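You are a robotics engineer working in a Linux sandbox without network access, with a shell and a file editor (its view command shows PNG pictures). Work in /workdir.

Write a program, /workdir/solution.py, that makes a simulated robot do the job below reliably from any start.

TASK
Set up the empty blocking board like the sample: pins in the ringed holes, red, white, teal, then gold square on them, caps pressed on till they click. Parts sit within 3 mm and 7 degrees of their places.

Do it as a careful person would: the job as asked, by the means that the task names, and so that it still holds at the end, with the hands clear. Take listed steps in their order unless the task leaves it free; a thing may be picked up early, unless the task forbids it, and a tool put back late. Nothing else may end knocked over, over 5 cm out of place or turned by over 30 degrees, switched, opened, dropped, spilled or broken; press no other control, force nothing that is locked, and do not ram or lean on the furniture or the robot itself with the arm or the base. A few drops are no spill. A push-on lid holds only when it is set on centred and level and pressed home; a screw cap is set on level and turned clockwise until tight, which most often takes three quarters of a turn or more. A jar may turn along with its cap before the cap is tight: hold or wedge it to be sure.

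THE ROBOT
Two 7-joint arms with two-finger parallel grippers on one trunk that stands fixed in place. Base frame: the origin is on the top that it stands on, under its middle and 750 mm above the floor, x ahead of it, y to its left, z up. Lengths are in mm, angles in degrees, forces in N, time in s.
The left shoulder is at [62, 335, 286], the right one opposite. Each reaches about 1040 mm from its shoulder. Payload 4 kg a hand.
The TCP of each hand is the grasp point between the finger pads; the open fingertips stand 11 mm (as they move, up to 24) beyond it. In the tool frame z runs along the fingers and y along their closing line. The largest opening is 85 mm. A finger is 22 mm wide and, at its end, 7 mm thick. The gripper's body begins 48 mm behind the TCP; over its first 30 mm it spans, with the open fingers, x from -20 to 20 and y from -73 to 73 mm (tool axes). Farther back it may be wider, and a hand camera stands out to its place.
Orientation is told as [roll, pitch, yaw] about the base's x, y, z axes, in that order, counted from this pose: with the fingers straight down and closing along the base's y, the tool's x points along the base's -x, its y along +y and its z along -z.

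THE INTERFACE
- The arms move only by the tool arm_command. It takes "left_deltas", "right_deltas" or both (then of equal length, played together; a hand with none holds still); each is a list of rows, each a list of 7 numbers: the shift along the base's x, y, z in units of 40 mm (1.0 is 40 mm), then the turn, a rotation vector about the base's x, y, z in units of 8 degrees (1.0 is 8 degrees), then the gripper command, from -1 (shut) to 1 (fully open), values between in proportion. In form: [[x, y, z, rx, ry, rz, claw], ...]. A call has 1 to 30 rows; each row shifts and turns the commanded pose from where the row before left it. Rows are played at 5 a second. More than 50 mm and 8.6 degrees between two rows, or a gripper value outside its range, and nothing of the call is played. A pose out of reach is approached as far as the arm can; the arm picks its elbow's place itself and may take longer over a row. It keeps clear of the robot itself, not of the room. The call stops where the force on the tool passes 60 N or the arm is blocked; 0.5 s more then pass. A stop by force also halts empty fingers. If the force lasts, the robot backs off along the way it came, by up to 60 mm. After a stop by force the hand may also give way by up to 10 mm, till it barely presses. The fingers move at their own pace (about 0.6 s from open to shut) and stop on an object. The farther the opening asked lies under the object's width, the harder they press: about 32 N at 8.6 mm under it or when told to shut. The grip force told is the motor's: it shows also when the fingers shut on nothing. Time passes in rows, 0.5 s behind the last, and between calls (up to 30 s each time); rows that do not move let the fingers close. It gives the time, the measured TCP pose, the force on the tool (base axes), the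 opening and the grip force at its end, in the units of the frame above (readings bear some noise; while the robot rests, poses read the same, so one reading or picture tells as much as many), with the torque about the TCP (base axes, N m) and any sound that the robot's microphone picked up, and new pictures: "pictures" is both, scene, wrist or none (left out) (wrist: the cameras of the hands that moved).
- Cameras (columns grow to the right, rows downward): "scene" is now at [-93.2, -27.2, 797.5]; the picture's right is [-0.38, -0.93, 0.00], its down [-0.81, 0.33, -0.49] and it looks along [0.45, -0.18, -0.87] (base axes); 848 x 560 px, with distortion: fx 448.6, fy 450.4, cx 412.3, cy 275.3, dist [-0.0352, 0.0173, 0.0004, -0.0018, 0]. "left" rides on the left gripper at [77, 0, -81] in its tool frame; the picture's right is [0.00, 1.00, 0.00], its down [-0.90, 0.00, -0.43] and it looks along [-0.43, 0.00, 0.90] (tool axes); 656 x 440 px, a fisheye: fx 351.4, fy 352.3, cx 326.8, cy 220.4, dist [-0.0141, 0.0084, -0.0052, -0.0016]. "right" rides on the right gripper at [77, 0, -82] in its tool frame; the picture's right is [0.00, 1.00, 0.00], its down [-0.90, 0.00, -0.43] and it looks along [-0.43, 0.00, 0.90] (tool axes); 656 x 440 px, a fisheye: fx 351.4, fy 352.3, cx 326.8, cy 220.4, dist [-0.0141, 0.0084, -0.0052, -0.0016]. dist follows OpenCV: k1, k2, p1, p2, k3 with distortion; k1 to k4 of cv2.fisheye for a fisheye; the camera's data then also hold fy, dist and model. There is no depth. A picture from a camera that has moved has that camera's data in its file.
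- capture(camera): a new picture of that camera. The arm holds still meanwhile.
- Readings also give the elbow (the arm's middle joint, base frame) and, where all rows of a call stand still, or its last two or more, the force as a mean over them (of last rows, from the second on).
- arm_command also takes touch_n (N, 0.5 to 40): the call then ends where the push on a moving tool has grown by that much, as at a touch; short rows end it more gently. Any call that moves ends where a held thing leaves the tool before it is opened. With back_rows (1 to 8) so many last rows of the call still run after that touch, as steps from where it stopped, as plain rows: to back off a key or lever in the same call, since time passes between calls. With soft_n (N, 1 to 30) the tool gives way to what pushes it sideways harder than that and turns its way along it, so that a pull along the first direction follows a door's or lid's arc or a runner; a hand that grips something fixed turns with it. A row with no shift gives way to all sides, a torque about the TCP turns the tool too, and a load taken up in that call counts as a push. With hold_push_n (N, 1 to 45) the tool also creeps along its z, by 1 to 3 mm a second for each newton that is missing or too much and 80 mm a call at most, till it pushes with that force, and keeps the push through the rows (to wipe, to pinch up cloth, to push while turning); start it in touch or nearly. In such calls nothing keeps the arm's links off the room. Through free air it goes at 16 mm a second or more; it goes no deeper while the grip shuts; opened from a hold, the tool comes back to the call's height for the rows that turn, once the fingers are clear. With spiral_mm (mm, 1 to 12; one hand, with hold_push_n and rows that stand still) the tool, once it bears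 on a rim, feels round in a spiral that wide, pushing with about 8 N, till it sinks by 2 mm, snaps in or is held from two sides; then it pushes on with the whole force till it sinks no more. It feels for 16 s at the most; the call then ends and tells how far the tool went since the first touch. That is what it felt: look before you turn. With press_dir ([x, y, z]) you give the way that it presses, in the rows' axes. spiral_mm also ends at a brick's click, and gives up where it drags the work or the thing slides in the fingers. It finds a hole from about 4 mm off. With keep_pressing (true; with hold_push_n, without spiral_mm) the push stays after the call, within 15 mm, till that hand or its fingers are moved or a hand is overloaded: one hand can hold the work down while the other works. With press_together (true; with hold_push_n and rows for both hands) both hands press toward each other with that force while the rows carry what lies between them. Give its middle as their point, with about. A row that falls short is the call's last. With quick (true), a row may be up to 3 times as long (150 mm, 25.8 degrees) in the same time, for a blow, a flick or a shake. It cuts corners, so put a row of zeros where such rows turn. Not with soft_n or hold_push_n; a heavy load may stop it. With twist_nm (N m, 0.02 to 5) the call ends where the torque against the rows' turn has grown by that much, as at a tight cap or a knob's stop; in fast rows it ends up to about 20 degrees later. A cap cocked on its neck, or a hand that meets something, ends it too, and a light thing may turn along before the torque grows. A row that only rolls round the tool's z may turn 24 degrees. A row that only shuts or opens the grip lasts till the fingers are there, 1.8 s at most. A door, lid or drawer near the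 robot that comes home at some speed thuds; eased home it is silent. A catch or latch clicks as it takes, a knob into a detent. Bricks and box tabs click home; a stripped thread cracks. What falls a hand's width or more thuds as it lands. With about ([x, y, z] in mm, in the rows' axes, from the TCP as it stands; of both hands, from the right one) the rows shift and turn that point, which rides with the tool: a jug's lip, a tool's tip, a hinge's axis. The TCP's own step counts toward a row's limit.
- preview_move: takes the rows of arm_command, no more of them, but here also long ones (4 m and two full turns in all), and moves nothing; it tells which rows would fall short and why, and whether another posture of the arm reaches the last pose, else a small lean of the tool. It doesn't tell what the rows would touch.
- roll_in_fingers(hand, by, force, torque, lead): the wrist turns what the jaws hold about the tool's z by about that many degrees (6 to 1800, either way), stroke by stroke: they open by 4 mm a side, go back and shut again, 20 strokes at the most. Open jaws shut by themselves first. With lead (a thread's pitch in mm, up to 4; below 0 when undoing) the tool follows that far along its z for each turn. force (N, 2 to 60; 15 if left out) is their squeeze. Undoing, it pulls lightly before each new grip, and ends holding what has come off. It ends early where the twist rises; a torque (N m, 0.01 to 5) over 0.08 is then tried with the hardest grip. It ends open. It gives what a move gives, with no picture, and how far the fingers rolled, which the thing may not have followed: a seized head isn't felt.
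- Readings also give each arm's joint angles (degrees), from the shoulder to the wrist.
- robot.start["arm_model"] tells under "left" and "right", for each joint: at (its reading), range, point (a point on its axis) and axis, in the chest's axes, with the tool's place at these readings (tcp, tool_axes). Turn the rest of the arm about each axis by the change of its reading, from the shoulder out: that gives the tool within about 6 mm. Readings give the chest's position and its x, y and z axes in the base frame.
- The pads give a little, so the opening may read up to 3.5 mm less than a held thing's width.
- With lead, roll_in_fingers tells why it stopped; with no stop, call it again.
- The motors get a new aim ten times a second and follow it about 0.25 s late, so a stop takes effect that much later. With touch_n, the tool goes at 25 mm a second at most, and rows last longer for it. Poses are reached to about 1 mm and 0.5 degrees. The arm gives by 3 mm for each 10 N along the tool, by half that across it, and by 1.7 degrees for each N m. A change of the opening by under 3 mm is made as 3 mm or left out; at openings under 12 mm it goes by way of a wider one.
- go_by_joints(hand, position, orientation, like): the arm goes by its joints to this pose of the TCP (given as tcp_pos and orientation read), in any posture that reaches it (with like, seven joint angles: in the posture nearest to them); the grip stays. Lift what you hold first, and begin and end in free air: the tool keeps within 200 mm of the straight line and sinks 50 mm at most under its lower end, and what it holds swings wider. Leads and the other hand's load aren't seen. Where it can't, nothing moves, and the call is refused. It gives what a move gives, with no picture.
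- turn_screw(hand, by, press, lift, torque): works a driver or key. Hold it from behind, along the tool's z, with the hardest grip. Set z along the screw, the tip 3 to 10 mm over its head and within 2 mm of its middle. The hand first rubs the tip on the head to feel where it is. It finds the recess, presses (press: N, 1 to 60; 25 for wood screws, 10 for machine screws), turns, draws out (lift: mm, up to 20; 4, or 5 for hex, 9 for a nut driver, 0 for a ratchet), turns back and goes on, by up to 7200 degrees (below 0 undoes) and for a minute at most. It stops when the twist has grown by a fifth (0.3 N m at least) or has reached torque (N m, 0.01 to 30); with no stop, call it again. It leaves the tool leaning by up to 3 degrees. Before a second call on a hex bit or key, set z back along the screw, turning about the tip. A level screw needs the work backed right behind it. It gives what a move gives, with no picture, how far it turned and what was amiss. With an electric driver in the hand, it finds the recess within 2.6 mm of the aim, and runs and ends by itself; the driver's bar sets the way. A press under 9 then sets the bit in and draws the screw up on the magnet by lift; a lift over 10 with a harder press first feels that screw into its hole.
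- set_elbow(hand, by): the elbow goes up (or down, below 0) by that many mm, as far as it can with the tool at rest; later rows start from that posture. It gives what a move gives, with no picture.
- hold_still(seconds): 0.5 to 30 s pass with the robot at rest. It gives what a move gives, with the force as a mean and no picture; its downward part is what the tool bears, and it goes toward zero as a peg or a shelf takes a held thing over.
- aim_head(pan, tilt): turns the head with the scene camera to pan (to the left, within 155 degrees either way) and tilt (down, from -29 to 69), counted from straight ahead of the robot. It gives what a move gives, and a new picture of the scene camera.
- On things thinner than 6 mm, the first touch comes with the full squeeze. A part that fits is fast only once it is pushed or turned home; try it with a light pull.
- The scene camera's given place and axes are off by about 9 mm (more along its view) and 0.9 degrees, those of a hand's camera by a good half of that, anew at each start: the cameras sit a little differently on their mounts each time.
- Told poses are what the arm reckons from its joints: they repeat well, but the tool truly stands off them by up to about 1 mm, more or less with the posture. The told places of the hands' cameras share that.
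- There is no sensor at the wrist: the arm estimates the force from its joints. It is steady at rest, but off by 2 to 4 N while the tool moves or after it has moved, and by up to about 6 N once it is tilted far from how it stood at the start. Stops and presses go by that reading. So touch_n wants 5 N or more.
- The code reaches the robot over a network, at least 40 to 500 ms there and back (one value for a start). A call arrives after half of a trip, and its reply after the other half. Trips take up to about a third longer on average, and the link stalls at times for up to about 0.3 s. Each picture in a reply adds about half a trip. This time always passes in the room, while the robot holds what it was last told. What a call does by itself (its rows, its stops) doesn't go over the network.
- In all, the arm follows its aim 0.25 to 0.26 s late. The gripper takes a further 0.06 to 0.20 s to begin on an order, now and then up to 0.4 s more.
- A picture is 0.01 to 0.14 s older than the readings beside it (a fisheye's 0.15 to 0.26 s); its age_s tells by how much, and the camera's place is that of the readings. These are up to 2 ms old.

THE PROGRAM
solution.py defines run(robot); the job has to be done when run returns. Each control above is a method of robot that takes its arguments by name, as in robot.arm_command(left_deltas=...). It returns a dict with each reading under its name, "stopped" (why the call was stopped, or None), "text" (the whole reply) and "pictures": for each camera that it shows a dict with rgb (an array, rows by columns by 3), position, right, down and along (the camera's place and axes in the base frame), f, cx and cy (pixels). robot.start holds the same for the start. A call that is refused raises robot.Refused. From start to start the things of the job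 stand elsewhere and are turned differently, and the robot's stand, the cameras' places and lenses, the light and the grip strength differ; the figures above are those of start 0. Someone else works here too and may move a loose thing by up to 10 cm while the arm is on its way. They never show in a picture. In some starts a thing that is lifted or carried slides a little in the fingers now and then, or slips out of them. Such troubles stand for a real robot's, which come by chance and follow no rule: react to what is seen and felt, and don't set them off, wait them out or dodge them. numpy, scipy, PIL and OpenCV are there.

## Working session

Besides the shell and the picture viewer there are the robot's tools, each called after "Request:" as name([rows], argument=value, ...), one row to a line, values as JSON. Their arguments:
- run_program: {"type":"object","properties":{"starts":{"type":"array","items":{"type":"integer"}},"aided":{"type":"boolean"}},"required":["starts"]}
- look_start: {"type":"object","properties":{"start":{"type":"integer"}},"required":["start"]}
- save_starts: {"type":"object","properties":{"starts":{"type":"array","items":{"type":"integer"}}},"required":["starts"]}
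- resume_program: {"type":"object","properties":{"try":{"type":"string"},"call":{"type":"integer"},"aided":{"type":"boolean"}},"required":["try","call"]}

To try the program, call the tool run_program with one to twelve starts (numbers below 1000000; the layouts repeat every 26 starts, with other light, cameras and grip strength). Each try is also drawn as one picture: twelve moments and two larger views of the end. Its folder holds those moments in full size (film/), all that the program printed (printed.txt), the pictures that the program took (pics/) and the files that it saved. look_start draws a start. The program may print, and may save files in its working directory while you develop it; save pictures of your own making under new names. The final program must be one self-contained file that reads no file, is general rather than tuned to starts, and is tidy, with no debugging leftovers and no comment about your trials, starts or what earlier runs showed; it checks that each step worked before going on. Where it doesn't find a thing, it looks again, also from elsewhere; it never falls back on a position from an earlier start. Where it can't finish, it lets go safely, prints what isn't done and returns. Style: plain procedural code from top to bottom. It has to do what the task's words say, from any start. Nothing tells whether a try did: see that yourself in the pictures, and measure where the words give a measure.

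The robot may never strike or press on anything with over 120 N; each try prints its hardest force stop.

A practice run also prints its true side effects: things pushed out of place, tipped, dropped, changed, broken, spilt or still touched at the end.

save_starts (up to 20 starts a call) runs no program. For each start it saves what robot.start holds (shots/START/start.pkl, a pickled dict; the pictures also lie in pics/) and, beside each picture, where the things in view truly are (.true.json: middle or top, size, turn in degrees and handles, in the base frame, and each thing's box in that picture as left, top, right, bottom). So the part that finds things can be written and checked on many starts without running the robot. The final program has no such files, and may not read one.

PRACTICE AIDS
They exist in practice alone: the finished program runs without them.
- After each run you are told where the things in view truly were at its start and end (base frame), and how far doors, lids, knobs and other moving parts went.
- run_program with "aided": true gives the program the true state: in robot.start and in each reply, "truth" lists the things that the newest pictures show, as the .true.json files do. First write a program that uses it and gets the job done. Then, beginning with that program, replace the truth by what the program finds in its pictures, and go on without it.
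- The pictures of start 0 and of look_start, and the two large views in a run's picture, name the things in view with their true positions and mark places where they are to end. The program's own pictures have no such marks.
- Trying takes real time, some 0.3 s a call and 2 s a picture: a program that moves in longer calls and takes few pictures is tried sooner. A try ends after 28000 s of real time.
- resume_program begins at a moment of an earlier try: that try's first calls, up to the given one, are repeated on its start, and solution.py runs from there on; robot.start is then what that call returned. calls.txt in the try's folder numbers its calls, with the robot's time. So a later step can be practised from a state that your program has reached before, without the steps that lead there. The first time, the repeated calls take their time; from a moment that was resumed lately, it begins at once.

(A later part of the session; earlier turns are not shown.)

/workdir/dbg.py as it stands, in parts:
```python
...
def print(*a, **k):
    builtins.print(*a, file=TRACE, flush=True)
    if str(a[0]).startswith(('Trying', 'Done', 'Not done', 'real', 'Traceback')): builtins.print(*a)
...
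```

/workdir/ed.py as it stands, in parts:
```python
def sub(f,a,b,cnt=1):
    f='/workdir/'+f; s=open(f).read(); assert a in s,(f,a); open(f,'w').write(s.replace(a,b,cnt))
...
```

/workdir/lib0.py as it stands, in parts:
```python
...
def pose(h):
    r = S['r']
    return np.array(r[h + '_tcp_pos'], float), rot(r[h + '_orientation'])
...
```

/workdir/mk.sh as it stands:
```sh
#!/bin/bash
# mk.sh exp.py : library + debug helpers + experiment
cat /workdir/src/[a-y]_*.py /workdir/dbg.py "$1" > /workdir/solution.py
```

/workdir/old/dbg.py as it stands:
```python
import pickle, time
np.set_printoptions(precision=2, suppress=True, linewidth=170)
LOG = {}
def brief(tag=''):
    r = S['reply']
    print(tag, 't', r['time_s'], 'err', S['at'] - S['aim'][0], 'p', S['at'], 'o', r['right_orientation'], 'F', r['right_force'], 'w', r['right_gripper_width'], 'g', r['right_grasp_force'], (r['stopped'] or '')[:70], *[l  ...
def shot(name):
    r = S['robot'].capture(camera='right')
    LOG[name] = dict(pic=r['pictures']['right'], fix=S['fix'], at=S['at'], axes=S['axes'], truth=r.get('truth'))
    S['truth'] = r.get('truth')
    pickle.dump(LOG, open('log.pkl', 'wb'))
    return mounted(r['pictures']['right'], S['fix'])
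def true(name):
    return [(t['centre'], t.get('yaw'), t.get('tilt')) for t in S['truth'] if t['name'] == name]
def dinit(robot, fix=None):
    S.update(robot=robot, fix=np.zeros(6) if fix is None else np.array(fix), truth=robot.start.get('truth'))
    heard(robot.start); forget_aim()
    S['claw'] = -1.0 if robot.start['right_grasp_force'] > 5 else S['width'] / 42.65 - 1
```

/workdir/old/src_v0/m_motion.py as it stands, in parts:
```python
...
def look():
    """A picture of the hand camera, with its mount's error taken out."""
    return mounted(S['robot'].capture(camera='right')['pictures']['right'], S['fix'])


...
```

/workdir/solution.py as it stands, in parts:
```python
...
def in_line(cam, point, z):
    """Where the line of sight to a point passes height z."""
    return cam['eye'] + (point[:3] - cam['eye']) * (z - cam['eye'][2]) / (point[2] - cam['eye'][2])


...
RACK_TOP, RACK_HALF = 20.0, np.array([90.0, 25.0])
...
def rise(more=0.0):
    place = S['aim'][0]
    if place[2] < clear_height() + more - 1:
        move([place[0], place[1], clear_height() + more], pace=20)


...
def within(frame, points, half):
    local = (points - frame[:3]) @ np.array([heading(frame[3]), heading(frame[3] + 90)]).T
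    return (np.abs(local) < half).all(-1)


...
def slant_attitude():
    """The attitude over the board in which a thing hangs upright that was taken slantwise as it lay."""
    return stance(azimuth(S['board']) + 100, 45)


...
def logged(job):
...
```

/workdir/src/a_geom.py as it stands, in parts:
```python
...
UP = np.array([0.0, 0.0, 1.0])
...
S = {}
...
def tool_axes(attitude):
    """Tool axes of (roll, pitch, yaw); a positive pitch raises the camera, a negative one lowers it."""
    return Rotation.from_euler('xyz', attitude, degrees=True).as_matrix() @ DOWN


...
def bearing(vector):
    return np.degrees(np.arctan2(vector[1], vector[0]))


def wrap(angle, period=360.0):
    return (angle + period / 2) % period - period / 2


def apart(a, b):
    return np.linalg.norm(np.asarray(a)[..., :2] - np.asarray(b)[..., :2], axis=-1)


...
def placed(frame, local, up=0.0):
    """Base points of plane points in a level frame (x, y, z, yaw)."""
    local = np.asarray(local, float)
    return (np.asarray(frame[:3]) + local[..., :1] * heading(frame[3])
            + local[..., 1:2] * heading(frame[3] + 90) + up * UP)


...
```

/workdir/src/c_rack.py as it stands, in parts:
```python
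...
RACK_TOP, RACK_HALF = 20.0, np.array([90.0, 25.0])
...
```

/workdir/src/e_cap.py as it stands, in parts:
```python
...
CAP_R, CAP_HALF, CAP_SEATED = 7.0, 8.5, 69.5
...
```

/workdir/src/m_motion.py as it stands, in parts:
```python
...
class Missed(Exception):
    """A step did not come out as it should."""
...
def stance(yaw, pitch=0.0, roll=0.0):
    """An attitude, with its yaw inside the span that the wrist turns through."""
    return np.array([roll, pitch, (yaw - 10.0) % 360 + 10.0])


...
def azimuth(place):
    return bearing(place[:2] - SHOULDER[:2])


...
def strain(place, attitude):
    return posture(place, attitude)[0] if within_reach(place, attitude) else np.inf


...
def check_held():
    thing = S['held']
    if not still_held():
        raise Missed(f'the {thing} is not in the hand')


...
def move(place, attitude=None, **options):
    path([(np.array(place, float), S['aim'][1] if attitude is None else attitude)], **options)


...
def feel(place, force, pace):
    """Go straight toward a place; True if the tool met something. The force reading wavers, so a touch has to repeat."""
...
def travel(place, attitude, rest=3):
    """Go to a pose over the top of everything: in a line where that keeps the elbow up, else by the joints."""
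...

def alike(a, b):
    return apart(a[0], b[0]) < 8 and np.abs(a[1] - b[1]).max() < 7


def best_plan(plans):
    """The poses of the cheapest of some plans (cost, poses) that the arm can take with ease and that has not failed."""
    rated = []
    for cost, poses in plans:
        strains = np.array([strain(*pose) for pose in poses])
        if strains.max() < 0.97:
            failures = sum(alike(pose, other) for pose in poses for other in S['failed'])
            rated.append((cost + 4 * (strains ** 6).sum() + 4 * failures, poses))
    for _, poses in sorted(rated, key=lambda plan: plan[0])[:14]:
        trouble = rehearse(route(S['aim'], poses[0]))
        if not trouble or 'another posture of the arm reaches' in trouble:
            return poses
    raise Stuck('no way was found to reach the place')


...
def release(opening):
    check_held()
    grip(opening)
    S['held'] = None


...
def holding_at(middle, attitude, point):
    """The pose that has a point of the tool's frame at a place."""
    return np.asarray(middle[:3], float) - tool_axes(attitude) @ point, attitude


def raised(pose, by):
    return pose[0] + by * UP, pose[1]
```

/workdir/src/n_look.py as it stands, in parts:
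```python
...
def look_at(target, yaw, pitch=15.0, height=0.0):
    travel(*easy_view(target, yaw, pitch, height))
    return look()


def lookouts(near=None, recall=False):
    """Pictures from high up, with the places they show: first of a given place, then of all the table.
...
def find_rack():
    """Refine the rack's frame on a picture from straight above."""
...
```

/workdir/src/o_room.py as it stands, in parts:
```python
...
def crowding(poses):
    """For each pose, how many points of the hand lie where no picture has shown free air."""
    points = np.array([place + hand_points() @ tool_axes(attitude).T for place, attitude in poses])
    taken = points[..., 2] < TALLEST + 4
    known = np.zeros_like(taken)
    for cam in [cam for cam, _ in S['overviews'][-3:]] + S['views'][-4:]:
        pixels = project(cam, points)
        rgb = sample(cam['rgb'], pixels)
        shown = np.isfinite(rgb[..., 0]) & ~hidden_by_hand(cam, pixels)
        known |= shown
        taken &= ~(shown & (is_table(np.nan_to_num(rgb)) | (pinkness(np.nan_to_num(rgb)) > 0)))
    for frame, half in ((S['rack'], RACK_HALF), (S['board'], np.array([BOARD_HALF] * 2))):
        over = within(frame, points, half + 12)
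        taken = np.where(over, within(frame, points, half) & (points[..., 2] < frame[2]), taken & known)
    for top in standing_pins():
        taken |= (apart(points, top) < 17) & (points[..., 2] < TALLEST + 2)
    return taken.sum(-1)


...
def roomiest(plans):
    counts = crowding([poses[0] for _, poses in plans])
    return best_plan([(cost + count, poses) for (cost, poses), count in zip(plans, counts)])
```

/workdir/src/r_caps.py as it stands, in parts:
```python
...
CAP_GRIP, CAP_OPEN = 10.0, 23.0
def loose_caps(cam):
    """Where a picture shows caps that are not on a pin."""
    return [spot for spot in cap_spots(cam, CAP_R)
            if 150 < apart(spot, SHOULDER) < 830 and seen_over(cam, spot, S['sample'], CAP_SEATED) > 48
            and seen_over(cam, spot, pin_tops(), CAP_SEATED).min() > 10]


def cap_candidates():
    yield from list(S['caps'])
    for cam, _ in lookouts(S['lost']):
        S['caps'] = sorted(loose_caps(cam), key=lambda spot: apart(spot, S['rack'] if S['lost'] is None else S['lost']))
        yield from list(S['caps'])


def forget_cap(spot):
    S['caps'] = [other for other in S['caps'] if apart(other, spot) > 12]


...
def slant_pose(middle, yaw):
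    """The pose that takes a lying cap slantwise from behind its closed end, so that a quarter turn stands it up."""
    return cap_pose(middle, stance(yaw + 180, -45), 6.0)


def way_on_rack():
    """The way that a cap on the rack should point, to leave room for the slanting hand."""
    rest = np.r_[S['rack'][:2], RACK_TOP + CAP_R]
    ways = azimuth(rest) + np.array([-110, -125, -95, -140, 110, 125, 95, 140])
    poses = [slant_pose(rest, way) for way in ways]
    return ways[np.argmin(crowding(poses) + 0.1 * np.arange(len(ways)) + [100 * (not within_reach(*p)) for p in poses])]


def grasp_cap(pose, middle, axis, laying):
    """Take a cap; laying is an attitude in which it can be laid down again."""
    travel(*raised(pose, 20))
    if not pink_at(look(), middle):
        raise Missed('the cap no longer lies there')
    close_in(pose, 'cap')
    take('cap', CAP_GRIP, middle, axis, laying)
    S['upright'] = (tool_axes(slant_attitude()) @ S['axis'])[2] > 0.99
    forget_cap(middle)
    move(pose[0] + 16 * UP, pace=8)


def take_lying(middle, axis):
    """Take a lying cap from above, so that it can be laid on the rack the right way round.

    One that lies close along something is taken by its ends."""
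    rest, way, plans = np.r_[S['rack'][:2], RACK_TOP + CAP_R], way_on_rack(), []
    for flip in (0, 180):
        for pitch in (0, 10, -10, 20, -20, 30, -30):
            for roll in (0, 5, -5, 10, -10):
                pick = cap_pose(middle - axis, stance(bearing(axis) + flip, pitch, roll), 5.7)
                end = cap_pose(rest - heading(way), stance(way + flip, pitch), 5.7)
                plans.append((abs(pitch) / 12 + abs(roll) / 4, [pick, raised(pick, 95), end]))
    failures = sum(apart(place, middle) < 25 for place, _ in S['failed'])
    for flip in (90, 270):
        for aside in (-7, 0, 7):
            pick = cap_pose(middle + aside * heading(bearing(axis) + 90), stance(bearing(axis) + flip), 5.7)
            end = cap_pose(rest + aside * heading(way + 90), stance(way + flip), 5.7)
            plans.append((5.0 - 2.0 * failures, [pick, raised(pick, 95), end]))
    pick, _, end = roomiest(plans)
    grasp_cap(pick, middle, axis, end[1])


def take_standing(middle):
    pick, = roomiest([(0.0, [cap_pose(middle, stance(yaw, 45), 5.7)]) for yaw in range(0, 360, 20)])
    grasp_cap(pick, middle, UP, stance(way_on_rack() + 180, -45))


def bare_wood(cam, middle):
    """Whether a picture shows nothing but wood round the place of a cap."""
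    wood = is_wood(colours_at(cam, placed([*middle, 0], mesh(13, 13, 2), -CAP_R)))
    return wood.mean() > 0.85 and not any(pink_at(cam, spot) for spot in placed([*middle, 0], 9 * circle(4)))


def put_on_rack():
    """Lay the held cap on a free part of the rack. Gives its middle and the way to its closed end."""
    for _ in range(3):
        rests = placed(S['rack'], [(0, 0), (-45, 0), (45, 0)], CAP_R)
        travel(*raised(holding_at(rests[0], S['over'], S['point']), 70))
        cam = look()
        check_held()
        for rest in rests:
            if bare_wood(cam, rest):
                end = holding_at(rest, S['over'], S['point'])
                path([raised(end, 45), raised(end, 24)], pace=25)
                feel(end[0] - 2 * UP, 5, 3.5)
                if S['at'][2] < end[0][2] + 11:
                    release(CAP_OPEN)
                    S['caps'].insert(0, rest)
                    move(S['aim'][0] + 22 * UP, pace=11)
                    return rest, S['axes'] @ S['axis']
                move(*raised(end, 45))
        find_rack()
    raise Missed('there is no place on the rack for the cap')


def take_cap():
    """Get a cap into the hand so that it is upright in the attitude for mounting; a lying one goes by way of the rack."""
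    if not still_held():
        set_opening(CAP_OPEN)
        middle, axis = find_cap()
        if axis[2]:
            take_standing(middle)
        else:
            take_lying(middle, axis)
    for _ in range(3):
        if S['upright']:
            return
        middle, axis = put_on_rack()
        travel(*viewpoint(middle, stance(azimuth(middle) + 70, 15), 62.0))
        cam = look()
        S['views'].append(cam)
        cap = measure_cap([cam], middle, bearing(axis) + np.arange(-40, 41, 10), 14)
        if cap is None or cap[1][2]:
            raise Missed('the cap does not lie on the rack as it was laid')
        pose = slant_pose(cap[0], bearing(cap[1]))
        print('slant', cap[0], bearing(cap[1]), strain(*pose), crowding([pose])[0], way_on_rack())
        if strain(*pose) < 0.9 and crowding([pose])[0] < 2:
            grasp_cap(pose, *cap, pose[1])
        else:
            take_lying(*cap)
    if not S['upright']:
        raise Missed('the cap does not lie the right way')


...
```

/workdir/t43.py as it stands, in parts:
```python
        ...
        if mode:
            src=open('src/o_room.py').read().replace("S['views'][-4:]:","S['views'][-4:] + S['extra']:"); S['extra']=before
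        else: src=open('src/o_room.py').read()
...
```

```bash
cd /workdir && cat ed.py; cat > p1.py <<'E'
from ed import *
f='src/r_caps.py'
s=open(f).read()
def between(a,b,new):
    global s
    i=s.index(a); j=s.index(b,i); s=s[:i]+new+s[j:]
between('def cap_candidates():','def forget_cap','''def cap_searches():
    """Pictures in which to look for caps; one that lies on wood may show only from close by."""
    yield from (cam for cam, _ in lookouts(S['lost']))
    for swerve in (130, 230):
        for frame in (S['rack'], S['board']):
            yield look_at(frame, azimuth(frame) + swerve, 20.0)


def cap_candidates():
    yield from list(S['caps'])
    for cam in cap_searches():
        S['caps'] = sorted(loose_caps(cam), key=lambda spot: apart(spot, S['rack'] if S['lost'] is None else S['lost']))
        yield from list(S['caps'])


''')
between('def way_on_rack():','def grasp_cap','''def slant_costs(poses):
    """For each pose of the slanting hand, how much speaks against it."""
    return crowding(poses) + [100 * (strain(*pose) > 0.9) + 2 * failures_at(pose) for pose in poses]


def rack_places():
    """Cost, middle and way of the places for a cap on the rack, first those that leave most room for the slanting hand."""
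    places = [(rest, azimuth(rest) + swerve) for rest in placed(S['rack'], [(0, 0), (45, 0), (-45, 0)], CAP_R)
              for swerve in (-110, -125, -95, -140, 110, 125, 95, 140)]
    costs = slant_costs([slant_pose(*place) for place in places]) + 0.1 * np.arange(len(places))
    return [(costs[k], *places[k]) for k in np.argsort(costs)]


''')
s=s.replace("""    rest, way, plans = np.r_[S['rack'][:2], RACK_TOP + CAP_R], way_on_rack(), []
""","""    (_, rest, way), plans = rack_places()[0], []
""")
s=s.replace("""    grasp_cap(pick, middle, UP, stance(way_on_rack() + 180, -45))
""","""    _, _, way = rack_places()[0]
    grasp_cap(pick, middle, UP, stance(way + 180, -45))
""")
between('def put_on_rack():','def take_cap():','''def put_on_rack():
    """Lay the held cap on a free part of the rack. Gives its middle and the way to its closed end."""
    roll, pitch, yaw = S['over']
    lies = bearing(tool_axes(S['over']) @ S['axis'])
    for _ in range(3):
        travel(*raised(holding_at(placed(S['rack'], (0, 0), CAP_R), S['over'], S['point']), 70))
        cam = look()
        check_held()
        plans = [(min(cost, 5) + abs(wrap(way - lies)) / 60, [holding_at(rest, stance(yaw + way - lies, pitch, roll), S['point'])])
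                 for cost, rest, way in rack_places() if bare_wood(cam, rest)]
        if plans:
            end, = roomiest(plans)
            print('lay', len(plans), end[0] + tool_axes(end[1]) @ S['point'], S['over'], end[1], crowding([end]))
            travel(*raised(end, 24))
            feel(end[0] - 2 * UP, 5, 3.5)
            if S['at'][2] < end[0][2] + 11:
                release(CAP_OPEN)
                middle = end[0] + tool_axes(end[1]) @ S['point']
                S['caps'].insert(0, middle)
                move(S['aim'][0] + 22 * UP, pace=11)
                return middle, S['axes'] @ S['axis']
            S['failed'].append(end)
        find_rack()
    raise Missed('there is no place on the rack for the cap')


''')
s=s.replace("""    for _ in range(3):
        if S['upright']:
            return
""","""    for attempt in range(3):
        if S['upright']:
            return
""")
between("        print('slant'","    if not S['upright']:\n        raise",'''        print('slant', cap[0], bearing(cap[1]), strain(*pose), slant_costs([pose])[0], rack_places()[0])
        if slant_costs([pose])[0] < rack_places()[0][0] + 2 + attempt:
            grasp_cap(pose, *cap, pose[1])
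        else:
            S['failed'].append(pose)
            take_lying(*cap)
''')
open(f,'w').write(s)
sub('src/m_motion.py','''def alike(a, b):
    return apart(a[0], b[0]) < 8 and np.abs(a[1] - b[1]).max() < 7
''','''def failures_at(pose):
    return sum(apart(pose[0], place) < 8 and np.abs(pose[1] - attitude).max() < 7 for place, attitude in S['failed'])
''')
sub('src/m_motion.py','''            failures = sum(alike(pose, other) for pose in poses for other in S['failed'])
            rated.append((cost + 4 * (strains ** 6).sum() + 4 * failures, poses))
''','''            rated.append((cost + 4 * (strains ** 6).sum() + 4 * sum(map(failures_at, poses)), poses))
''')
sub('src/o_room.py',"""    for cam in [cam for cam, _ in S['overviews'][-3:]] + S['views'][-4:]:""","""    for cam in [cam for _, cam in S['before']] + [cam for cam, _ in S['overviews'][-3:]] + S['views'][-4:]:""")
E
python p1.py; grep -n "alike\|way_on_rack\|crowding\|roomiest" src/*.py; grep -n -A8 "^def placed" src/*.py; cat e8.py; cat final.py
```

```text
def sub(f,a,b,cnt=1):
    f='/workdir/'+f; s=open(f).read(); assert a in s,(f,a); open(f,'w').write(s.replace(a,b,cnt))
def cut(f,a,b,new):
    f='/workdir/'+f; s=open(f).read(); i=s.index(a); j=s.index(b,i) if b else len(s); open(f,'w').write(s[:i]+new+s[j:])
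src/o_room.py:30:def crowding(poses):
src/o_room.py:54:def roomiest(plans):
src/o_room.py:55:    counts = crowding([poses[0] for _, poses in plans])
src/p_pins.py:76:    pose, _ = roomiest(plans)
src/p_pins.py:97:    (_, attitude), = roomiest([(0.0, [(foot + PIN_HANG * UP, stance(yaw))]) for yaw in yaws])
src/p_pins.py:136:    pick, lay = roomiest(plans)
src/q_squares.py:82:    pick, _, end = roomiest(plans) if dropped else best_plan(plans)
src/r_caps.py:89:    return crowding(poses) + [100 * (strain(*pose) > 0.9) + 2 * failures_at(pose) for pose in poses]
src/r_caps.py:129:    pick, _, end = roomiest(plans)
src/r_caps.py:134:    pick, = roomiest([(0.0, [cap_pose(middle, stance(yaw, 45), 5.7)]) for yaw in range(0, 360, 20)])
src/r_caps.py:156:            end, = roomiest(plans)
src/r_caps.py:157:            print('lay', len(plans), end[0] + tool_axes(end[1]) @ S['point'], S['over'], end[1], crowding([end]))
src/a_geom.py:55:def placed(frame, local, up=0.0):
src/a_geom.py-56-    """Base points of plane points in a level frame (x, y, z, yaw)."""
src/a_geom.py-57-    local = np.asarray(local, float)
src/a_geom.py-58-    return (np.asarray(frame[:3]) + local[..., :1] * heading(frame[3])
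src/a_geom.py-59-            + local[..., 1:2] * heading(frame[3] + 90) + up * UP)
src/a_geom.py-60-
src/a_geom.py-61-
src/a_geom.py-62-def mesh(half_u, half_v, step):
src/a_geom.py-63-    u, v = np.meshgrid(np.arange(-half_u, half_u + 1e-6, step), np.arange(-half_v, half_v + 1e-6, step))
plain = run
def job(robot):
    rng = np.random.default_rng(int(abs(robot.start['pictures']['scene']['f']) * 1000))
    DROPS['pin', int(rng.integers(1, 5))] = int(rng.integers(3, 15))
    DROPS['square', int(rng.integers(1, 5))] = int(rng.integers(3, 30))
    a = int(rng.integers(1, 5))
    DROPS['cap', a] = int(rng.integers(3, 35))
    DROPS['cap', a + int(rng.integers(2, 6))] = int(rng.integers(3, 35))
    plain(robot)
run = logged(job)
import glob, re, ast
text = ''.join(open(f).read() for f in sorted(glob.glob('/workdir/src/[a-y]_*.py')))
tags = 'calibration|rack|in hand|depth|top|cap|left|press|thread|stack|refused|rod|leaning|end'
text = ''.join(l for l in text.splitlines(True) if not re.match(r"\s*print\('(%s)'," % tags, l))
tree = ast.parse(text)
open('/workdir/solution.py', 'w').write(text)
print(len(text.splitlines()), 'lines; longest', max(map(len, text.splitlines())))
print([l.strip() for l in text.splitlines() if 'print(' in l])
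names = [n.id for n in ast.walk(tree) if isinstance(n, ast.Name) and isinstance(n.ctx, ast.Load)]
import builtins
top = {n.name for n in tree.body if isinstance(n, (ast.FunctionDef, ast.ClassDef))}
top |= {t.id for n in tree.body if isinstance(n, ast.Assign) for x in n.targets for t in ast.walk(x) if isinstance(t, ast.Name)}
top |= {(a.asname or a.name) for n in tree.body if isinstance(n, (ast.Import, ast.ImportFrom)) for a in n.names}
print('unused', top - set(names) - {'run'})
for f in [n for n in tree.body if isinstance(n, ast.FunctionDef)]:
    stored = {n.id for n in ast.walk(f) if isinstance(n, ast.Name) and isinstance(n.ctx, ast.Store)} | {n.arg for n in ast.walk(f) if isinstance(n, ast.arg)}
    stored |= {n.name for n in ast.walk(f) if isinstance(n, (ast.FunctionDef, ast.ExceptHandler)) and n is not f and n.name}
    loaded = {n.id for n in ast.walk(f) if isinstance(n, ast.Name) and isinstance(n.ctx, ast.Load)}
    if stored - loaded - {'_'}: print(f.name, 'unused', stored - loaded - {'_'})
    if loaded - stored - top - set(dir(builtins)): print(f.name, 'UNDEFINED', loaded - stored - top - set(dir(builtins)))
    if stored & top: print(f.name, 'shadows', stored & top)
```

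```bash
cd /workdir && sed -i "s/|leaning|end'/|leaning|end|slant|lay'/" final.py && cat > e12.py <<'E'
plain, plain_cap, plain_loose, plain_measure = run, cap_pin, loose_caps, measure_cap
T = {'ready': False, 'flip': False, 'hide': False}
def loose_caps(cam):
    spots = plain_loose(cam)
    return [s for s in spots if not within(S['rack'], in_line(cam, s, 28.0), RACK_HALF)] if T['hide'] and len(S['bare']) > T['blockers'] else spots
def measure_cap(cams, near, yaws, reach):
    if not T['flip']: return plain_measure(cams, near, yaws, reach)
    cap = plain_measure(cams, near, np.array(yaws) + 180, reach)
    return cap and (cap[0], -cap[1] if not cap[1][2] else cap[1])
def block(x, mode):
    T['flip'] = mode == 2
    take_cap()
    T['flip'] = False
    attitude = slant_attitude() if mode else S['over']
    end = holding_at(placed(S['rack'], (x, 0), 8.5 if mode else 7), attitude, S['point'])
    travel(*raised(end, 20)); feel(end[0] - 2 * UP, 5, 3); release(CAP_OPEN); move(S['aim'][0] + 25 * UP, pace=10); rise()
    S['caps'] = []; T['hide'] = True
def cap_pin():
    while T['todo']:
        block(*T['todo'][0]); T['todo'].pop(0)
    plain_cap()
def job(robot):
    k = int(abs(robot.start['pictures']['scene']['f']) * 1000)
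    T['todo'] = [(0, k % 3)] + ([(45, (k + 1) % 3)] if k // 3 % 2 else [])
    T['blockers'] = len(T['todo'])
    builtins.print('blockers', T['todo'])
    plain(robot)
run = logged(job)
E
python final.py && ./mk.sh e12.py && python -c "import ast;ast.parse(open('solution.py').read())"
```

```text
1954 lines; longest 131
["print(f'Trying again: {miss}.')", "print('Done: the board is set up like the sample.')", 'print(f"Not done: {\', \'.join(step[0] for step in steps)} ({miss}).")']
unused set()
```

Request:
run_program(starts=[735,729,612,1045,1024,609,716,720], aided=true)

```text
start 735: the program ran to its end; ended at 838 s after 545 calls; force stops 0; side effects: none; picture: runs/041_start735/film.png
truly, at the start (base frame, mm): blocking board middle [395.0, -221.0, 11.0], turned -17.0 degrees; blocking pin middle [469.0, -50.0, 36.0], turned 49.0 degrees; blocking pin middle [498.0, -16.0, 36.0], turned 49.0 degrees; blocking pin middle [528.0, 18.0, 36.0], turned 49.0 degrees; blocking pin middle [558.0, 51.0, 36.0], turned 49.0 degrees; granny square middle [208.0, -401.0, 19.0], turned 60.0 degrees; granny square middle [331.0, -368.0, 19.0], turned 60.0 degrees; granny square middle [286.0, -446.0, 19.0], turned 60.0 degrees; granny square middle [253.0, -323.0, 19.0], turned 60.0 degrees; pin cap middle [479.0, -151.0, 7.0], turned 82.0 degrees; pin cap middle [615.0, -161.0, 7.0], turned 171.0 degrees; pin cap middle [657.0, -84.0, 7.0], turned -119.0 degrees; pin cap middle [529.0, -86.0, 7.0], turned -62.0 degrees; pin rack middle [513.0, 1.0, 10.0], turned 49.0 degrees; rubber stamp middle [382.0, 28.0, 39.0], turned 45.0 degrees; kitchen scale tare button middle [559.0, 197.0, 19.0], slid to -0.0 (shut 0.0, open 2.0)
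truly, at the end (base frame, mm): blocking board middle [395.0, -221.0, 11.0], turned -17.0 degrees; blocking pin middle [408.0, -244.0, 38.0], turned 49.0 degrees; blocking pin middle [419.0, -208.0, 38.0], turned 49.0 degrees; blocking pin middle [372.0, -233.0, 38.0], turned 49.0 degrees; blocking pin middle [382.0, -197.0, 38.0], turned 48.0 degrees; granny square middle [396.0, -221.0, 25.0], turned -17.0 degrees; granny square middle [396.0, -221.0, 31.0], turned -16.0 degrees; granny square middle [396.0, -220.0, 37.0], turned 73.0 degrees; granny square middle [396.0, -221.0, 43.0], turned -17.0 degrees; pin cap middle [382.0, -197.0, 69.0], turned 100.0 degrees; pin cap middle [419.0, -208.0, 69.0], turned 138.0 degrees; pin cap middle [372.0, -233.0, 70.0], turned 136.0 degrees; pin cap middle [408.0, -244.0, 69.0], turned 170.0 degrees; zero key middle [260.0, -72.0, 25.0], slid to -0.0 (shut 0.0, open 2.0); count key middle [232.0, -100.0, 25.0], slid to -0.0 (shut 0.0, open 2.0); row counter middle [233.0, -78.0, 12.0], turned 45.0 degrees
truly, parts that move: kitchen scale tare button slides from 0 (shut) to 2 (open) mm: -0 at the start, -0 to -0 on the way, -0 at the end; press lever turns from 0 (shut) to 65 (open) degrees: -0 at the start, -0 to -0 on the way, -0 at the end; zero key slides from 0 (shut) to 2 (open) mm: -0 at the start, -0 to -0 on the way, -0 at the end; count key slides from 0 (shut) to 2 (open) mm: -0 at the start, -0 to -0 on the way, -0 at the end
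blockers [(0, 0)]
Done: the board is set up like the sample.
real 1982

start 729: the program ran to its end; ended at 916 s after 575 calls; force stops 0; side effects: none; picture: runs/041_start729/film.png
truly, at the start (base frame, mm): blocking board middle [401.0, -162.0, 11.0], turned 23.0 degrees; blocking pin middle [506.0, -68.0, 36.0], turned 31.0 degrees; blocking pin middle [545.0, -45.0, 36.0], turned 31.0 degrees; blocking pin middle [583.0, -22.0, 36.0], turned 31.0 degrees; blocking pin middle [622.0, 2.0, 36.0], turned 31.0 degrees; granny square middle [232.0, -386.0, 19.0], turned 60.0 degrees; granny square middle [355.0, -354.0, 19.0], turned 60.0 degrees; granny square middle [310.0, -432.0, 19.0], turned 60.0 degrees; granny square middle [277.0, -309.0, 19.0], turned 60.0 degrees; pin cap middle [447.0, -299.0, 7.0], turned 66.0 degrees; pin cap middle [436.0, -18.0, 7.0], turned -99.0 degrees; pin cap middle [672.0, 66.0, 7.0], turned -5.0 degrees; pin cap middle [702.0, -29.0, 7.0], turned -80.0 degrees; rubber stamp middle [382.0, 28.0, 39.0], turned 45.0 degrees; pin rack middle [564.0, -33.0, 10.0], turned 31.0 degrees; kitchen scale tare button middle [559.0, 197.0, 19.0], slid to -0.0 (shut 0.0, open 2.0)
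truly, at the end (base frame, mm): blocking board middle [401.0, -162.0, 11.0], turned 23.0 degrees; blocking pin middle [426.0, -173.0, 38.0], turned 46.0 degrees; blocking pin middle [391.0, -187.0, 38.0], turned 31.0 degrees; blocking pin middle [412.0, -137.0, 38.0], turned 31.0 degrees; blocking pin middle [376.0, -152.0, 38.0], turned 82.0 degrees; granny square middle [402.0, -162.0, 25.0], turned 23.0 degrees; granny square middle [401.0, -162.0, 31.0], turned 113.0 degrees; granny square middle [402.0, -163.0, 37.0], turned 112.0 degrees; granny square middle [402.0, -163.0, 43.0], turned 22.0 degrees; pin cap middle [564.0, -32.0, 27.0], turned 6.0 degrees; pin cap middle [588.0, 0.0, 29.0], turned -151.0 degrees; pin cap middle [391.0, -187.0, 69.0], turned 140.0 degrees; pin cap middle [426.0, -173.0, 69.0], turned 144.0 degrees; zero key middle [260.0, -72.0, 25.0], slid to -0.0 (shut 0.0, open 2.0); count key middle [232.0, -100.0, 25.0], slid to -0.0 (shut 0.0, open 2.0); row counter middle [233.0, -78.0, 12.0], turned 45.0 degrees
truly, parts that move: kitchen scale tare button slides from 0 (shut) to 2 (open) mm: -0 at the start, -0 to -0 on the way, -0 at the end; press lever turns from 0 (shut) to 65 (open) degrees: -0 at the start, -0 to -0 on the way, -0 at the end; zero key slides from 0 (shut) to 2 (open) mm: -0 at the start, -0 to -0 on the way, -0 at the end; count key slides from 0 (shut) to 2 (open) mm: -0 at the start, -0 to -0 on the way, -0 at the end
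blockers [(0, 0)]
Trying again: the pin had slid in the fingers.
Trying again: the cap is not in the hand.
Trying again: a loose cap was not found.
Trying again: a loose cap was not found.
Not done: cap 3, cap 4, the last check (a loose cap was not found).
real 2142

start 612: the program ran to its end; ended at 1050 s after 710 calls; force stops 0; side effects: none; picture: runs/041_start612/film.png
truly, at the start (base frame, mm): blocking board middle [387.0, -139.0, 11.0], turned -47.0 degrees; blocking pin middle [475.0, -22.0, 36.0], turned 41.0 degrees; blocking pin middle [509.0, 7.0, 36.0], turned 41.0 degrees; blocking pin middle [542.0, 37.0, 36.0], turned 41.0 degrees; blocking pin middle [576.0, 67.0, 36.0], turned 41.0 degrees; granny square middle [186.0, -360.0, 19.0], turned 49.0 degrees; granny square middle [313.0, -352.0, 19.0], turned 49.0 degrees; granny square middle [254.0, -419.0, 19.0], turned 49.0 degrees; granny square middle [246.0, -292.0, 19.0], turned 49.0 degrees; pin cap middle [573.0, -74.0, 7.0], turned -174.0 degrees; pin cap middle [514.0, -140.0, 7.0], turned -107.0 degrees; pin cap middle [552.0, -164.0, 7.0], turned -107.0 degrees; pin cap middle [431.0, -259.0, 7.0], turned -36.0 degrees; pin rack middle [525.0, 22.0, 10.0], turned 41.0 degrees; kitchen scale tare button middle [559.0, 197.0, 19.0], slid to -0.0 (shut 0.0, open 2.0); rubber stamp middle [382.0, 28.0, 39.0], turned 45.0 degrees
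truly, at the end (base frame, mm): blocking board middle [387.0, -139.0, 11.0], turned -47.0 degrees; blocking pin middle [387.0, -166.0, 38.0], turned 42.0 degrees; blocking pin middle [414.0, -140.0, 38.0], turned 41.0 degrees; blocking pin middle [361.0, -139.0, 38.0], turned 41.0 degrees; blocking pin middle [388.0, -113.0, 38.0], turned 42.0 degrees; granny square middle [387.0, -139.0, 25.0], turned 43.0 degrees; granny square middle [388.0, -139.0, 31.0], turned 43.0 degrees; granny square middle [388.0, -139.0, 37.0], turned 43.0 degrees; granny square middle [387.0, -139.0, 43.0], turned 43.0 degrees; pin cap middle [414.0, -140.0, 70.0], turned 115.0 degrees; pin cap middle [388.0, -113.0, 70.0], turned 109.0 degrees; pin cap middle [387.0, -166.0, 70.0], turned 113.0 degrees; pin cap middle [361.0, -139.0, 69.0], turned 22.0 degrees; zero key middle [260.0, -72.0, 25.0], slid to -0.0 (shut 0.0, open 2.0); count key middle [232.0, -100.0, 25.0], slid to -0.0 (shut 0.0, open 2.0); rubber stamp middle [382.0, 28.0, 39.0], turned 45.0 degrees
truly, parts that move: kitchen scale tare button slides from 0 (shut) to 2 (open) mm: -0 at the start, -0 to -0 on the way, -0 at the end; zero key slides from 0 (shut) to 2 (open) mm: -0 at the start, -0 to -0 on the way, -0 at the end; count key slides from 0 (shut) to 2 (open) mm: -0 at the start, -0 to -0 on the way, -0 at the end; press lever turns from 0 (shut) to 65 (open) degrees: -0 at the start, -0 to -0 on the way, -0 at the end; press ram slides from 0 (shut) to 24 (open) mm: -0 at the start, -0 to -0 on the way, -0 at the end
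blockers [(0, 1), (45, 2)]
Trying again: the cap is no longer on its pin.
Done: the board is set up like the sample.
real 2511

start 1045: the program ran to its end; ended at 917 s after 524 calls; force stops 0; side effects: none; picture: runs/041_start1045/film.png
truly, at the start (base frame, mm): blocking board middle [365.0, -173.0, 11.0], turned -84.0 degrees; blocking pin middle [494.0, -103.0, 36.0], turned 22.0 degrees; blocking pin middle [535.0, -86.0, 36.0], turned 22.0 degrees; blocking pin middle [577.0, -69.0, 36.0], turned 22.0 degrees; blocking pin middle [618.0, -52.0, 36.0], turned 22.0 degrees; granny square middle [175.0, -372.0, 19.0], turned 56.0 degrees; granny square middle [299.0, -346.0, 19.0], turned 56.0 degrees; granny square middle [250.0, -421.0, 19.0], turned 56.0 degrees; granny square middle [224.0, -297.0, 19.0], turned 56.0 degrees; pin cap middle [733.0, 20.0, 7.0], turned -78.0 degrees; pin cap middle [634.0, 33.0, 7.0], turned 9.0 degrees; pin cap middle [524.0, 86.0, 7.0], turned 10.0 degrees; pin cap middle [674.0, 1.0, 7.0], turned 139.0 degrees; rubber stamp middle [382.0, 28.0, 39.0], turned 45.0 degrees; kitchen scale middle [460.0, 219.0, 9.0], turned 45.0 degrees; kitchen scale tare button middle [559.0, 197.0, 19.0], slid to -0.0 (shut 0.0, open 2.0)
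truly, at the end (base frame, mm): blocking board middle [365.0, -173.0, 11.0], turned -84.0 degrees; blocking pin middle [386.0, -190.0, 38.0], turned 22.0 degrees; blocking pin middle [348.0, -194.0, 38.0], turned 22.0 degrees; blocking pin middle [382.0, -153.0, 38.0], turned 22.0 degrees; blocking pin middle [344.0, -156.0, 38.0], turned 22.0 degrees; granny square middle [365.0, -173.0, 25.0], turned 5.0 degrees; granny square middle [365.0, -173.0, 31.0], turned 5.0 degrees; granny square middle [365.0, -173.0, 37.0], turned 5.0 degrees; granny square middle [365.0, -172.0, 43.0], turned 5.0 degrees; pin cap middle [382.0, -153.0, 69.0], turned 112.0 degrees; pin cap middle [386.0, -190.0, 70.0], turned 110.0 degrees; pin cap middle [344.0, -156.0, 69.0], turned 111.0 degrees; pin cap middle [348.0, -194.0, 70.0], turned 151.0 degrees; zero key middle [260.0, -72.0, 25.0], slid to -0.0 (shut 0.0, open 2.0); count key middle [232.0, -100.0, 25.0], slid to -0.0 (shut 0.0, open 2.0); row counter middle [233.0, -78.0, 12.0], turned 45.0 degrees
truly, parts that move: kitchen scale tare button slides from 0 (shut) to 2 (open) mm: -0 at the start, -0 to -0 on the way, -0 at the end; zero key slides from 0 (shut) to 2 (open) mm: -0 at the start, -0 to -0 on the way, -0 at the end; count key slides from 0 (shut) to 2 (open) mm: -0 at the start, -0 to -0 on the way, -0 at the end; press lever turns from 0 (shut) to 65 (open) degrees: -0 at the start, -0 to -0 on the way, -0 at the end
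blockers [(0, 0)]
Done: the board is set up like the sample.
real 2226

start 1024: the program ran to its end; ended at 709 s after 515 calls; force stops 0; side effects: none; picture: runs/041_start1024/film.png
truly, at the start (base frame, mm): blocking board middle [406.0, -210.0, 11.0], turned 136.0 degrees; blocking pin middle [477.0, -78.0, 36.0], turned 53.0 degrees; blocking pin middle [504.0, -42.0, 36.0], turned 53.0 degrees; blocking pin middle [531.0, -6.0, 36.0], turned 53.0 degrees; blocking pin middle [558.0, 30.0, 36.0], turned 53.0 degrees; granny square middle [219.0, -365.0, 19.0], turned 65.0 degrees; granny square middle [339.0, -321.0, 19.0], turned 65.0 degrees; granny square middle [301.0, -403.0, 19.0], turned 65.0 degrees; granny square middle [257.0, -283.0, 19.0], turned 65.0 degrees; pin cap middle [482.0, 46.0, 7.0], turned 58.0 degrees; pin cap middle [634.0, -25.0, 7.0], turned 60.0 degrees; pin cap middle [468.0, -148.0, 7.0], turned -81.0 degrees; pin cap middle [671.0, 62.0, 7.0], turned -14.0 degrees; rubber stamp middle [382.0, 28.0, 39.0], turned 45.0 degrees; kitchen scale middle [460.0, 219.0, 9.0], turned 45.0 degrees; kitchen scale tare button middle [559.0, 197.0, 19.0], slid to -0.0 (shut 0.0, open 2.0)
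truly, at the end (base frame, mm): blocking board middle [406.0, -210.0, 11.0], turned 136.0 degrees; blocking pin middle [433.0, -209.0, 38.0], turned 53.0 degrees; blocking pin middle [406.0, -237.0, 38.0], turned 53.0 degrees; blocking pin middle [406.0, -183.0, 38.0], turned 53.0 degrees; blocking pin middle [379.0, -210.0, 38.0], turned 54.0 degrees; granny square middle [406.0, -209.0, 25.0], turned 46.0 degrees; granny square middle [407.0, -210.0, 31.0], turned 136.0 degrees; granny square middle [407.0, -210.0, 37.0], turned 136.0 degrees; granny square middle [407.0, -210.0, 43.0], turned 136.0 degrees; pin cap middle [406.0, -237.0, 69.0], turned 103.0 degrees; pin cap middle [433.0, -209.0, 70.0], turned 99.0 degrees; pin cap middle [406.0, -183.0, 70.0], turned 135.0 degrees; pin cap middle [379.0, -210.0, 69.0], turned 133.0 degrees; zero key middle [260.0, -72.0, 25.0], slid to -0.0 (shut 0.0, open 2.0); count key middle [232.0, -100.0, 25.0], slid to -0.0 (shut 0.0, open 2.0); drying stand middle [279.0, -343.0, 8.0], turned 65.0 degrees
truly, parts that move: kitchen scale tare button slides from 0 (shut) to 2 (open) mm: -0 at the start, -0 to -0 on the way, -0 at the end; press lever turns from 0 (shut) to 65 (open) degrees: -0 at the start, -0 to -0 on the way, -0 at the end; zero key slides from 0 (shut) to 2 (open) mm: -0 at the start, -0 to -0 on the way, -0 at the end; count key slides from 0 (shut) to 2 (open) mm: -0 at the start, -0 to -0 on the way, -0 at the end
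blockers [(0, 0)]
Done: the board is set up like the sample.
real 1747

start 609: the program ran to its end; ended at 969 s after 621 calls; force stops 0; side effects: none; picture: runs/041_start609/film.png
truly, at the start (base frame, mm): blocking board middle [449.0, -255.0, 11.0], turned 65.0 degrees; blocking pin middle [490.0, -109.0, 36.0], turned 50.0 degrees; blocking pin middle [518.0, -75.0, 36.0], turned 50.0 degrees; blocking pin middle [547.0, -40.0, 36.0], turned 50.0 degrees; blocking pin middle [576.0, -6.0, 36.0], turned 50.0 degrees; granny square middle [230.0, -375.0, 19.0], turned 45.0 degrees; granny square middle [358.0, -376.0, 19.0], turned 45.0 degrees; granny square middle [294.0, -439.0, 19.0], turned 45.0 degrees; granny square middle [294.0, -312.0, 19.0], turned 45.0 degrees; pin cap middle [232.0, -176.0, 7.0], turned -85.0 degrees; pin cap middle [643.0, 91.0, 7.0], turned 146.0 degrees; pin cap middle [340.0, -154.0, 7.0], turned -55.0 degrees; pin cap middle [557.0, -226.0, 7.0], turned 130.0 degrees; pin rack middle [533.0, -57.0, 10.0], turned 50.0 degrees; rubber stamp middle [382.0, 28.0, 39.0], turned 45.0 degrees; kitchen scale tare button middle [559.0, 197.0, 19.0], slid to -0.0 (shut 0.0, open 2.0)
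truly, at the end (base frame, mm): blocking board middle [449.0, -255.0, 11.0], turned 65.0 degrees; blocking pin middle [458.0, -280.0, 38.0], turned 53.0 degrees; blocking pin middle [474.0, -246.0, 38.0], turned 50.0 degrees; blocking pin middle [423.0, -264.0, 38.0], turned 53.0 degrees; blocking pin middle [440.0, -230.0, 38.0], turned 50.0 degrees; granny square middle [449.0, -254.0, 25.0], turned -25.0 degrees; granny square middle [449.0, -256.0, 31.0], turned 65.0 degrees; granny square middle [449.0, -255.0, 37.0], turned 156.0 degrees; granny square middle [449.0, -255.0, 43.0], turned -25.0 degrees; pin cap middle [423.0, -264.0, 70.0], turned -141.0 degrees; pin cap middle [474.0, -246.0, 69.0], turned 129.0 degrees; pin cap middle [458.0, -280.0, 69.0], turned 95.0 degrees; pin cap middle [440.0, -230.0, 70.0], turned -175.0 degrees; pin rack middle [532.0, -58.0, 10.0], turned 50.0 degrees; drying stand middle [294.0, -376.0, 8.0], turned 45.0 degrees; zero key middle [260.0, -72.0, 25.0], slid to -0.0 (shut 0.0, open 2.0)
truly, parts that move: kitchen scale tare button slides from 0 (shut) to 2 (open) mm: -0 at the start, -0 to -0 on the way, -0 at the end; press lever turns from 0 (shut) to 65 (open) degrees: -0 at the start, -0 to -0 on the way, -0 at the end; zero key slides from 0 (shut) to 2 (open) mm: -0 at the start, -0 to -0 on the way, -0 at the end; count key slides from 0 (shut) to 2 (open) mm: -0 at the start, -0 to -0 on the way, -0 at the end
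blockers [(0, 2)]
Trying again: the cap no longer lies there.
Trying again: the cap is upside down.
Done: the board is set up like the sample.
real 2340

start 716: the program ran to its end; ended at 1070 s after 614 calls; force stops 0; side effects: none; picture: runs/041_start716/film.png
truly, at the start (base frame, mm): blocking board middle [387.0, -139.0, 11.0], turned -47.0 degrees; blocking pin middle [475.0, -22.0, 36.0], turned 41.0 degrees; blocking pin middle [509.0, 7.0, 36.0], turned 41.0 degrees; blocking pin middle [542.0, 37.0, 36.0], turned 41.0 degrees; blocking pin middle [576.0, 67.0, 36.0], turned 41.0 degrees; granny square middle [186.0, -360.0, 19.0], turned 49.0 degrees; granny square middle [313.0, -352.0, 19.0], turned 49.0 degrees; granny square middle [254.0, -419.0, 19.0], turned 49.0 degrees; granny square middle [246.0, -292.0, 19.0], turned 49.0 degrees; pin cap middle [573.0, -74.0, 7.0], turned -174.0 degrees; pin cap middle [514.0, -140.0, 7.0], turned -107.0 degrees; pin cap middle [552.0, -164.0, 7.0], turned -107.0 degrees; pin cap middle [431.0, -259.0, 7.0], turned -36.0 degrees; drying stand middle [250.0, -356.0, 8.0], turned 49.0 degrees; pin rack middle [525.0, 22.0, 10.0], turned 41.0 degrees; kitchen scale tare button middle [559.0, 197.0, 19.0], slid to -0.0 (shut 0.0, open 2.0)
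truly, at the end (base frame, mm): blocking board middle [388.0, -139.0, 11.0], turned -47.0 degrees; blocking pin middle [387.0, -166.0, 38.0], turned 43.0 degrees; blocking pin middle [415.0, -140.0, 38.0], turned 41.0 degrees; blocking pin middle [361.0, -138.0, 38.0], turned 41.0 degrees; blocking pin middle [389.0, -112.0, 38.0], turned 42.0 degrees; granny square middle [389.0, -139.0, 25.0], turned 44.0 degrees; granny square middle [388.0, -138.0, 31.0], turned 43.0 degrees; granny square middle [389.0, -139.0, 37.0], turned 43.0 degrees; granny square middle [389.0, -138.0, 43.0], turned 43.0 degrees; pin cap middle [361.0, -138.0, 69.0], turned 148.0 degrees; pin cap middle [390.0, -112.0, 69.0], turned -66.0 degrees; pin cap middle [415.0, -140.0, 70.0], turned 139.0 degrees; pin cap middle [387.0, -166.0, 69.0], turned 107.0 degrees; zero key middle [260.0, -72.0, 25.0], slid to -0.0 (shut 0.0, open 2.0); count key middle [232.0, -100.0, 25.0], slid to -0.0 (shut 0.0, open 2.0); rubber stamp middle [382.0, 28.0, 39.0], turned 45.0 degrees
truly, parts that move: kitchen scale tare button slides from 0 (shut) to 2 (open) mm: -0 at the start, -0 to -0 on the way, -0 at the end; press ram slides from 0 (shut) to 24 (open) mm: -0 at the start, -0 to -0 on the way, -0 at the end; zero key slides from 0 (shut) to 2 (open) mm: -0 at the start, -0 to -0 on the way, -0 at the end; count key slides from 0 (shut) to 2 (open) mm: -0 at the start, -0 to -0 on the way, -0 at the end; press lever turns from 0 (shut) to 65 (open) degrees: -0 at the start, -0 to -0 on the way, -0 at the end
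blockers [(0, 2)]
Trying again: the cap is upside down.
Done: the board is set up like the sample.
real 2369

start 720: the program ran to its end; ended at 917 s after 524 calls; force stops 0; side effects: none; picture: runs/041_start720/film.png
truly, at the start (base frame, mm): blocking board middle [430.0, -234.0, 11.0], turned -97.0 degrees; blocking pin middle [539.0, -130.0, 36.0], turned 78.0 degrees; blocking pin middle [548.0, -86.0, 36.0], turned 78.0 degrees; blocking pin middle [558.0, -42.0, 36.0], turned 78.0 degrees; blocking pin middle [568.0, 2.0, 36.0], turned 78.0 degrees; granny square middle [204.0, -329.0, 19.0], turned 26.0 degrees; granny square middle [324.0, -371.0, 19.0], turned 26.0 degrees; granny square middle [243.0, -410.0, 19.0], turned 26.0 degrees; granny square middle [286.0, -290.0, 19.0], turned 26.0 degrees; pin cap middle [601.0, -164.0, 7.0], turned 110.0 degrees; pin cap middle [647.0, 95.0, 7.0], turned 149.0 degrees; pin cap middle [578.0, -205.0, 7.0], turned -106.0 degrees; pin cap middle [398.0, 93.0, 7.0], turned -116.0 degrees; pin rack middle [553.0, -64.0, 10.0], turned 78.0 degrees; rubber stamp middle [382.0, 28.0, 39.0], turned 45.0 degrees; kitchen scale tare button middle [559.0, 197.0, 19.0], slid to -0.0 (shut 0.0, open 2.0)
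truly, at the end (base frame, mm): blocking board middle [430.0, -234.0, 11.0], turned -97.0 degrees; blocking pin middle [447.0, -255.0, 38.0], turned 79.0 degrees; blocking pin middle [451.0, -218.0, 38.0], turned 77.0 degrees; blocking pin middle [409.0, -251.0, 38.0], turned 77.0 degrees; blocking pin middle [413.0, -213.0, 38.0], turned 77.0 degrees; granny square middle [431.0, -234.0, 25.0], turned 83.0 degrees; granny square middle [431.0, -234.0, 31.0], turned -7.0 degrees; granny square middle [431.0, -234.0, 37.0], turned -7.0 degrees; granny square middle [431.0, -234.0, 43.0], turned -7.0 degrees; pin cap middle [447.0, -255.0, 69.0], turned 99.0 degrees; pin cap middle [451.0, -218.0, 70.0], turned 136.0 degrees; pin cap middle [413.0, -213.0, 69.0], turned -171.0 degrees; pin cap middle [409.0, -251.0, 69.0], turned 131.0 degrees; pin rack middle [553.0, -65.0, 10.0], turned 77.0 degrees; drying stand middle [264.0, -350.0, 8.0], turned 26.0 degrees; zero key middle [260.0, -72.0, 25.0], slid to -0.0 (shut 0.0, open 2.0)
truly, parts that move: kitchen scale tare button slides from 0 (shut) to 2 (open) mm: -0 at the start, -0 to -0 on the way, -0 at the end; zero key slides from 0 (shut) to 2 (open) mm: -0 at the start, -0 to -0 on the way, -0 at the end; count key slides from 0 (shut) to 2 (open) mm: -0 at the start, -0 to -0 on the way, -0 at the end; press lever turns from 0 (shut) to 65 (open) degrees: -0 at the start, -0 to -0 on the way, -0 at the end
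blockers [(0, 2)]
Trying again: the cap is upside down.
Done: the board is set up like the sample.
real 2108
```

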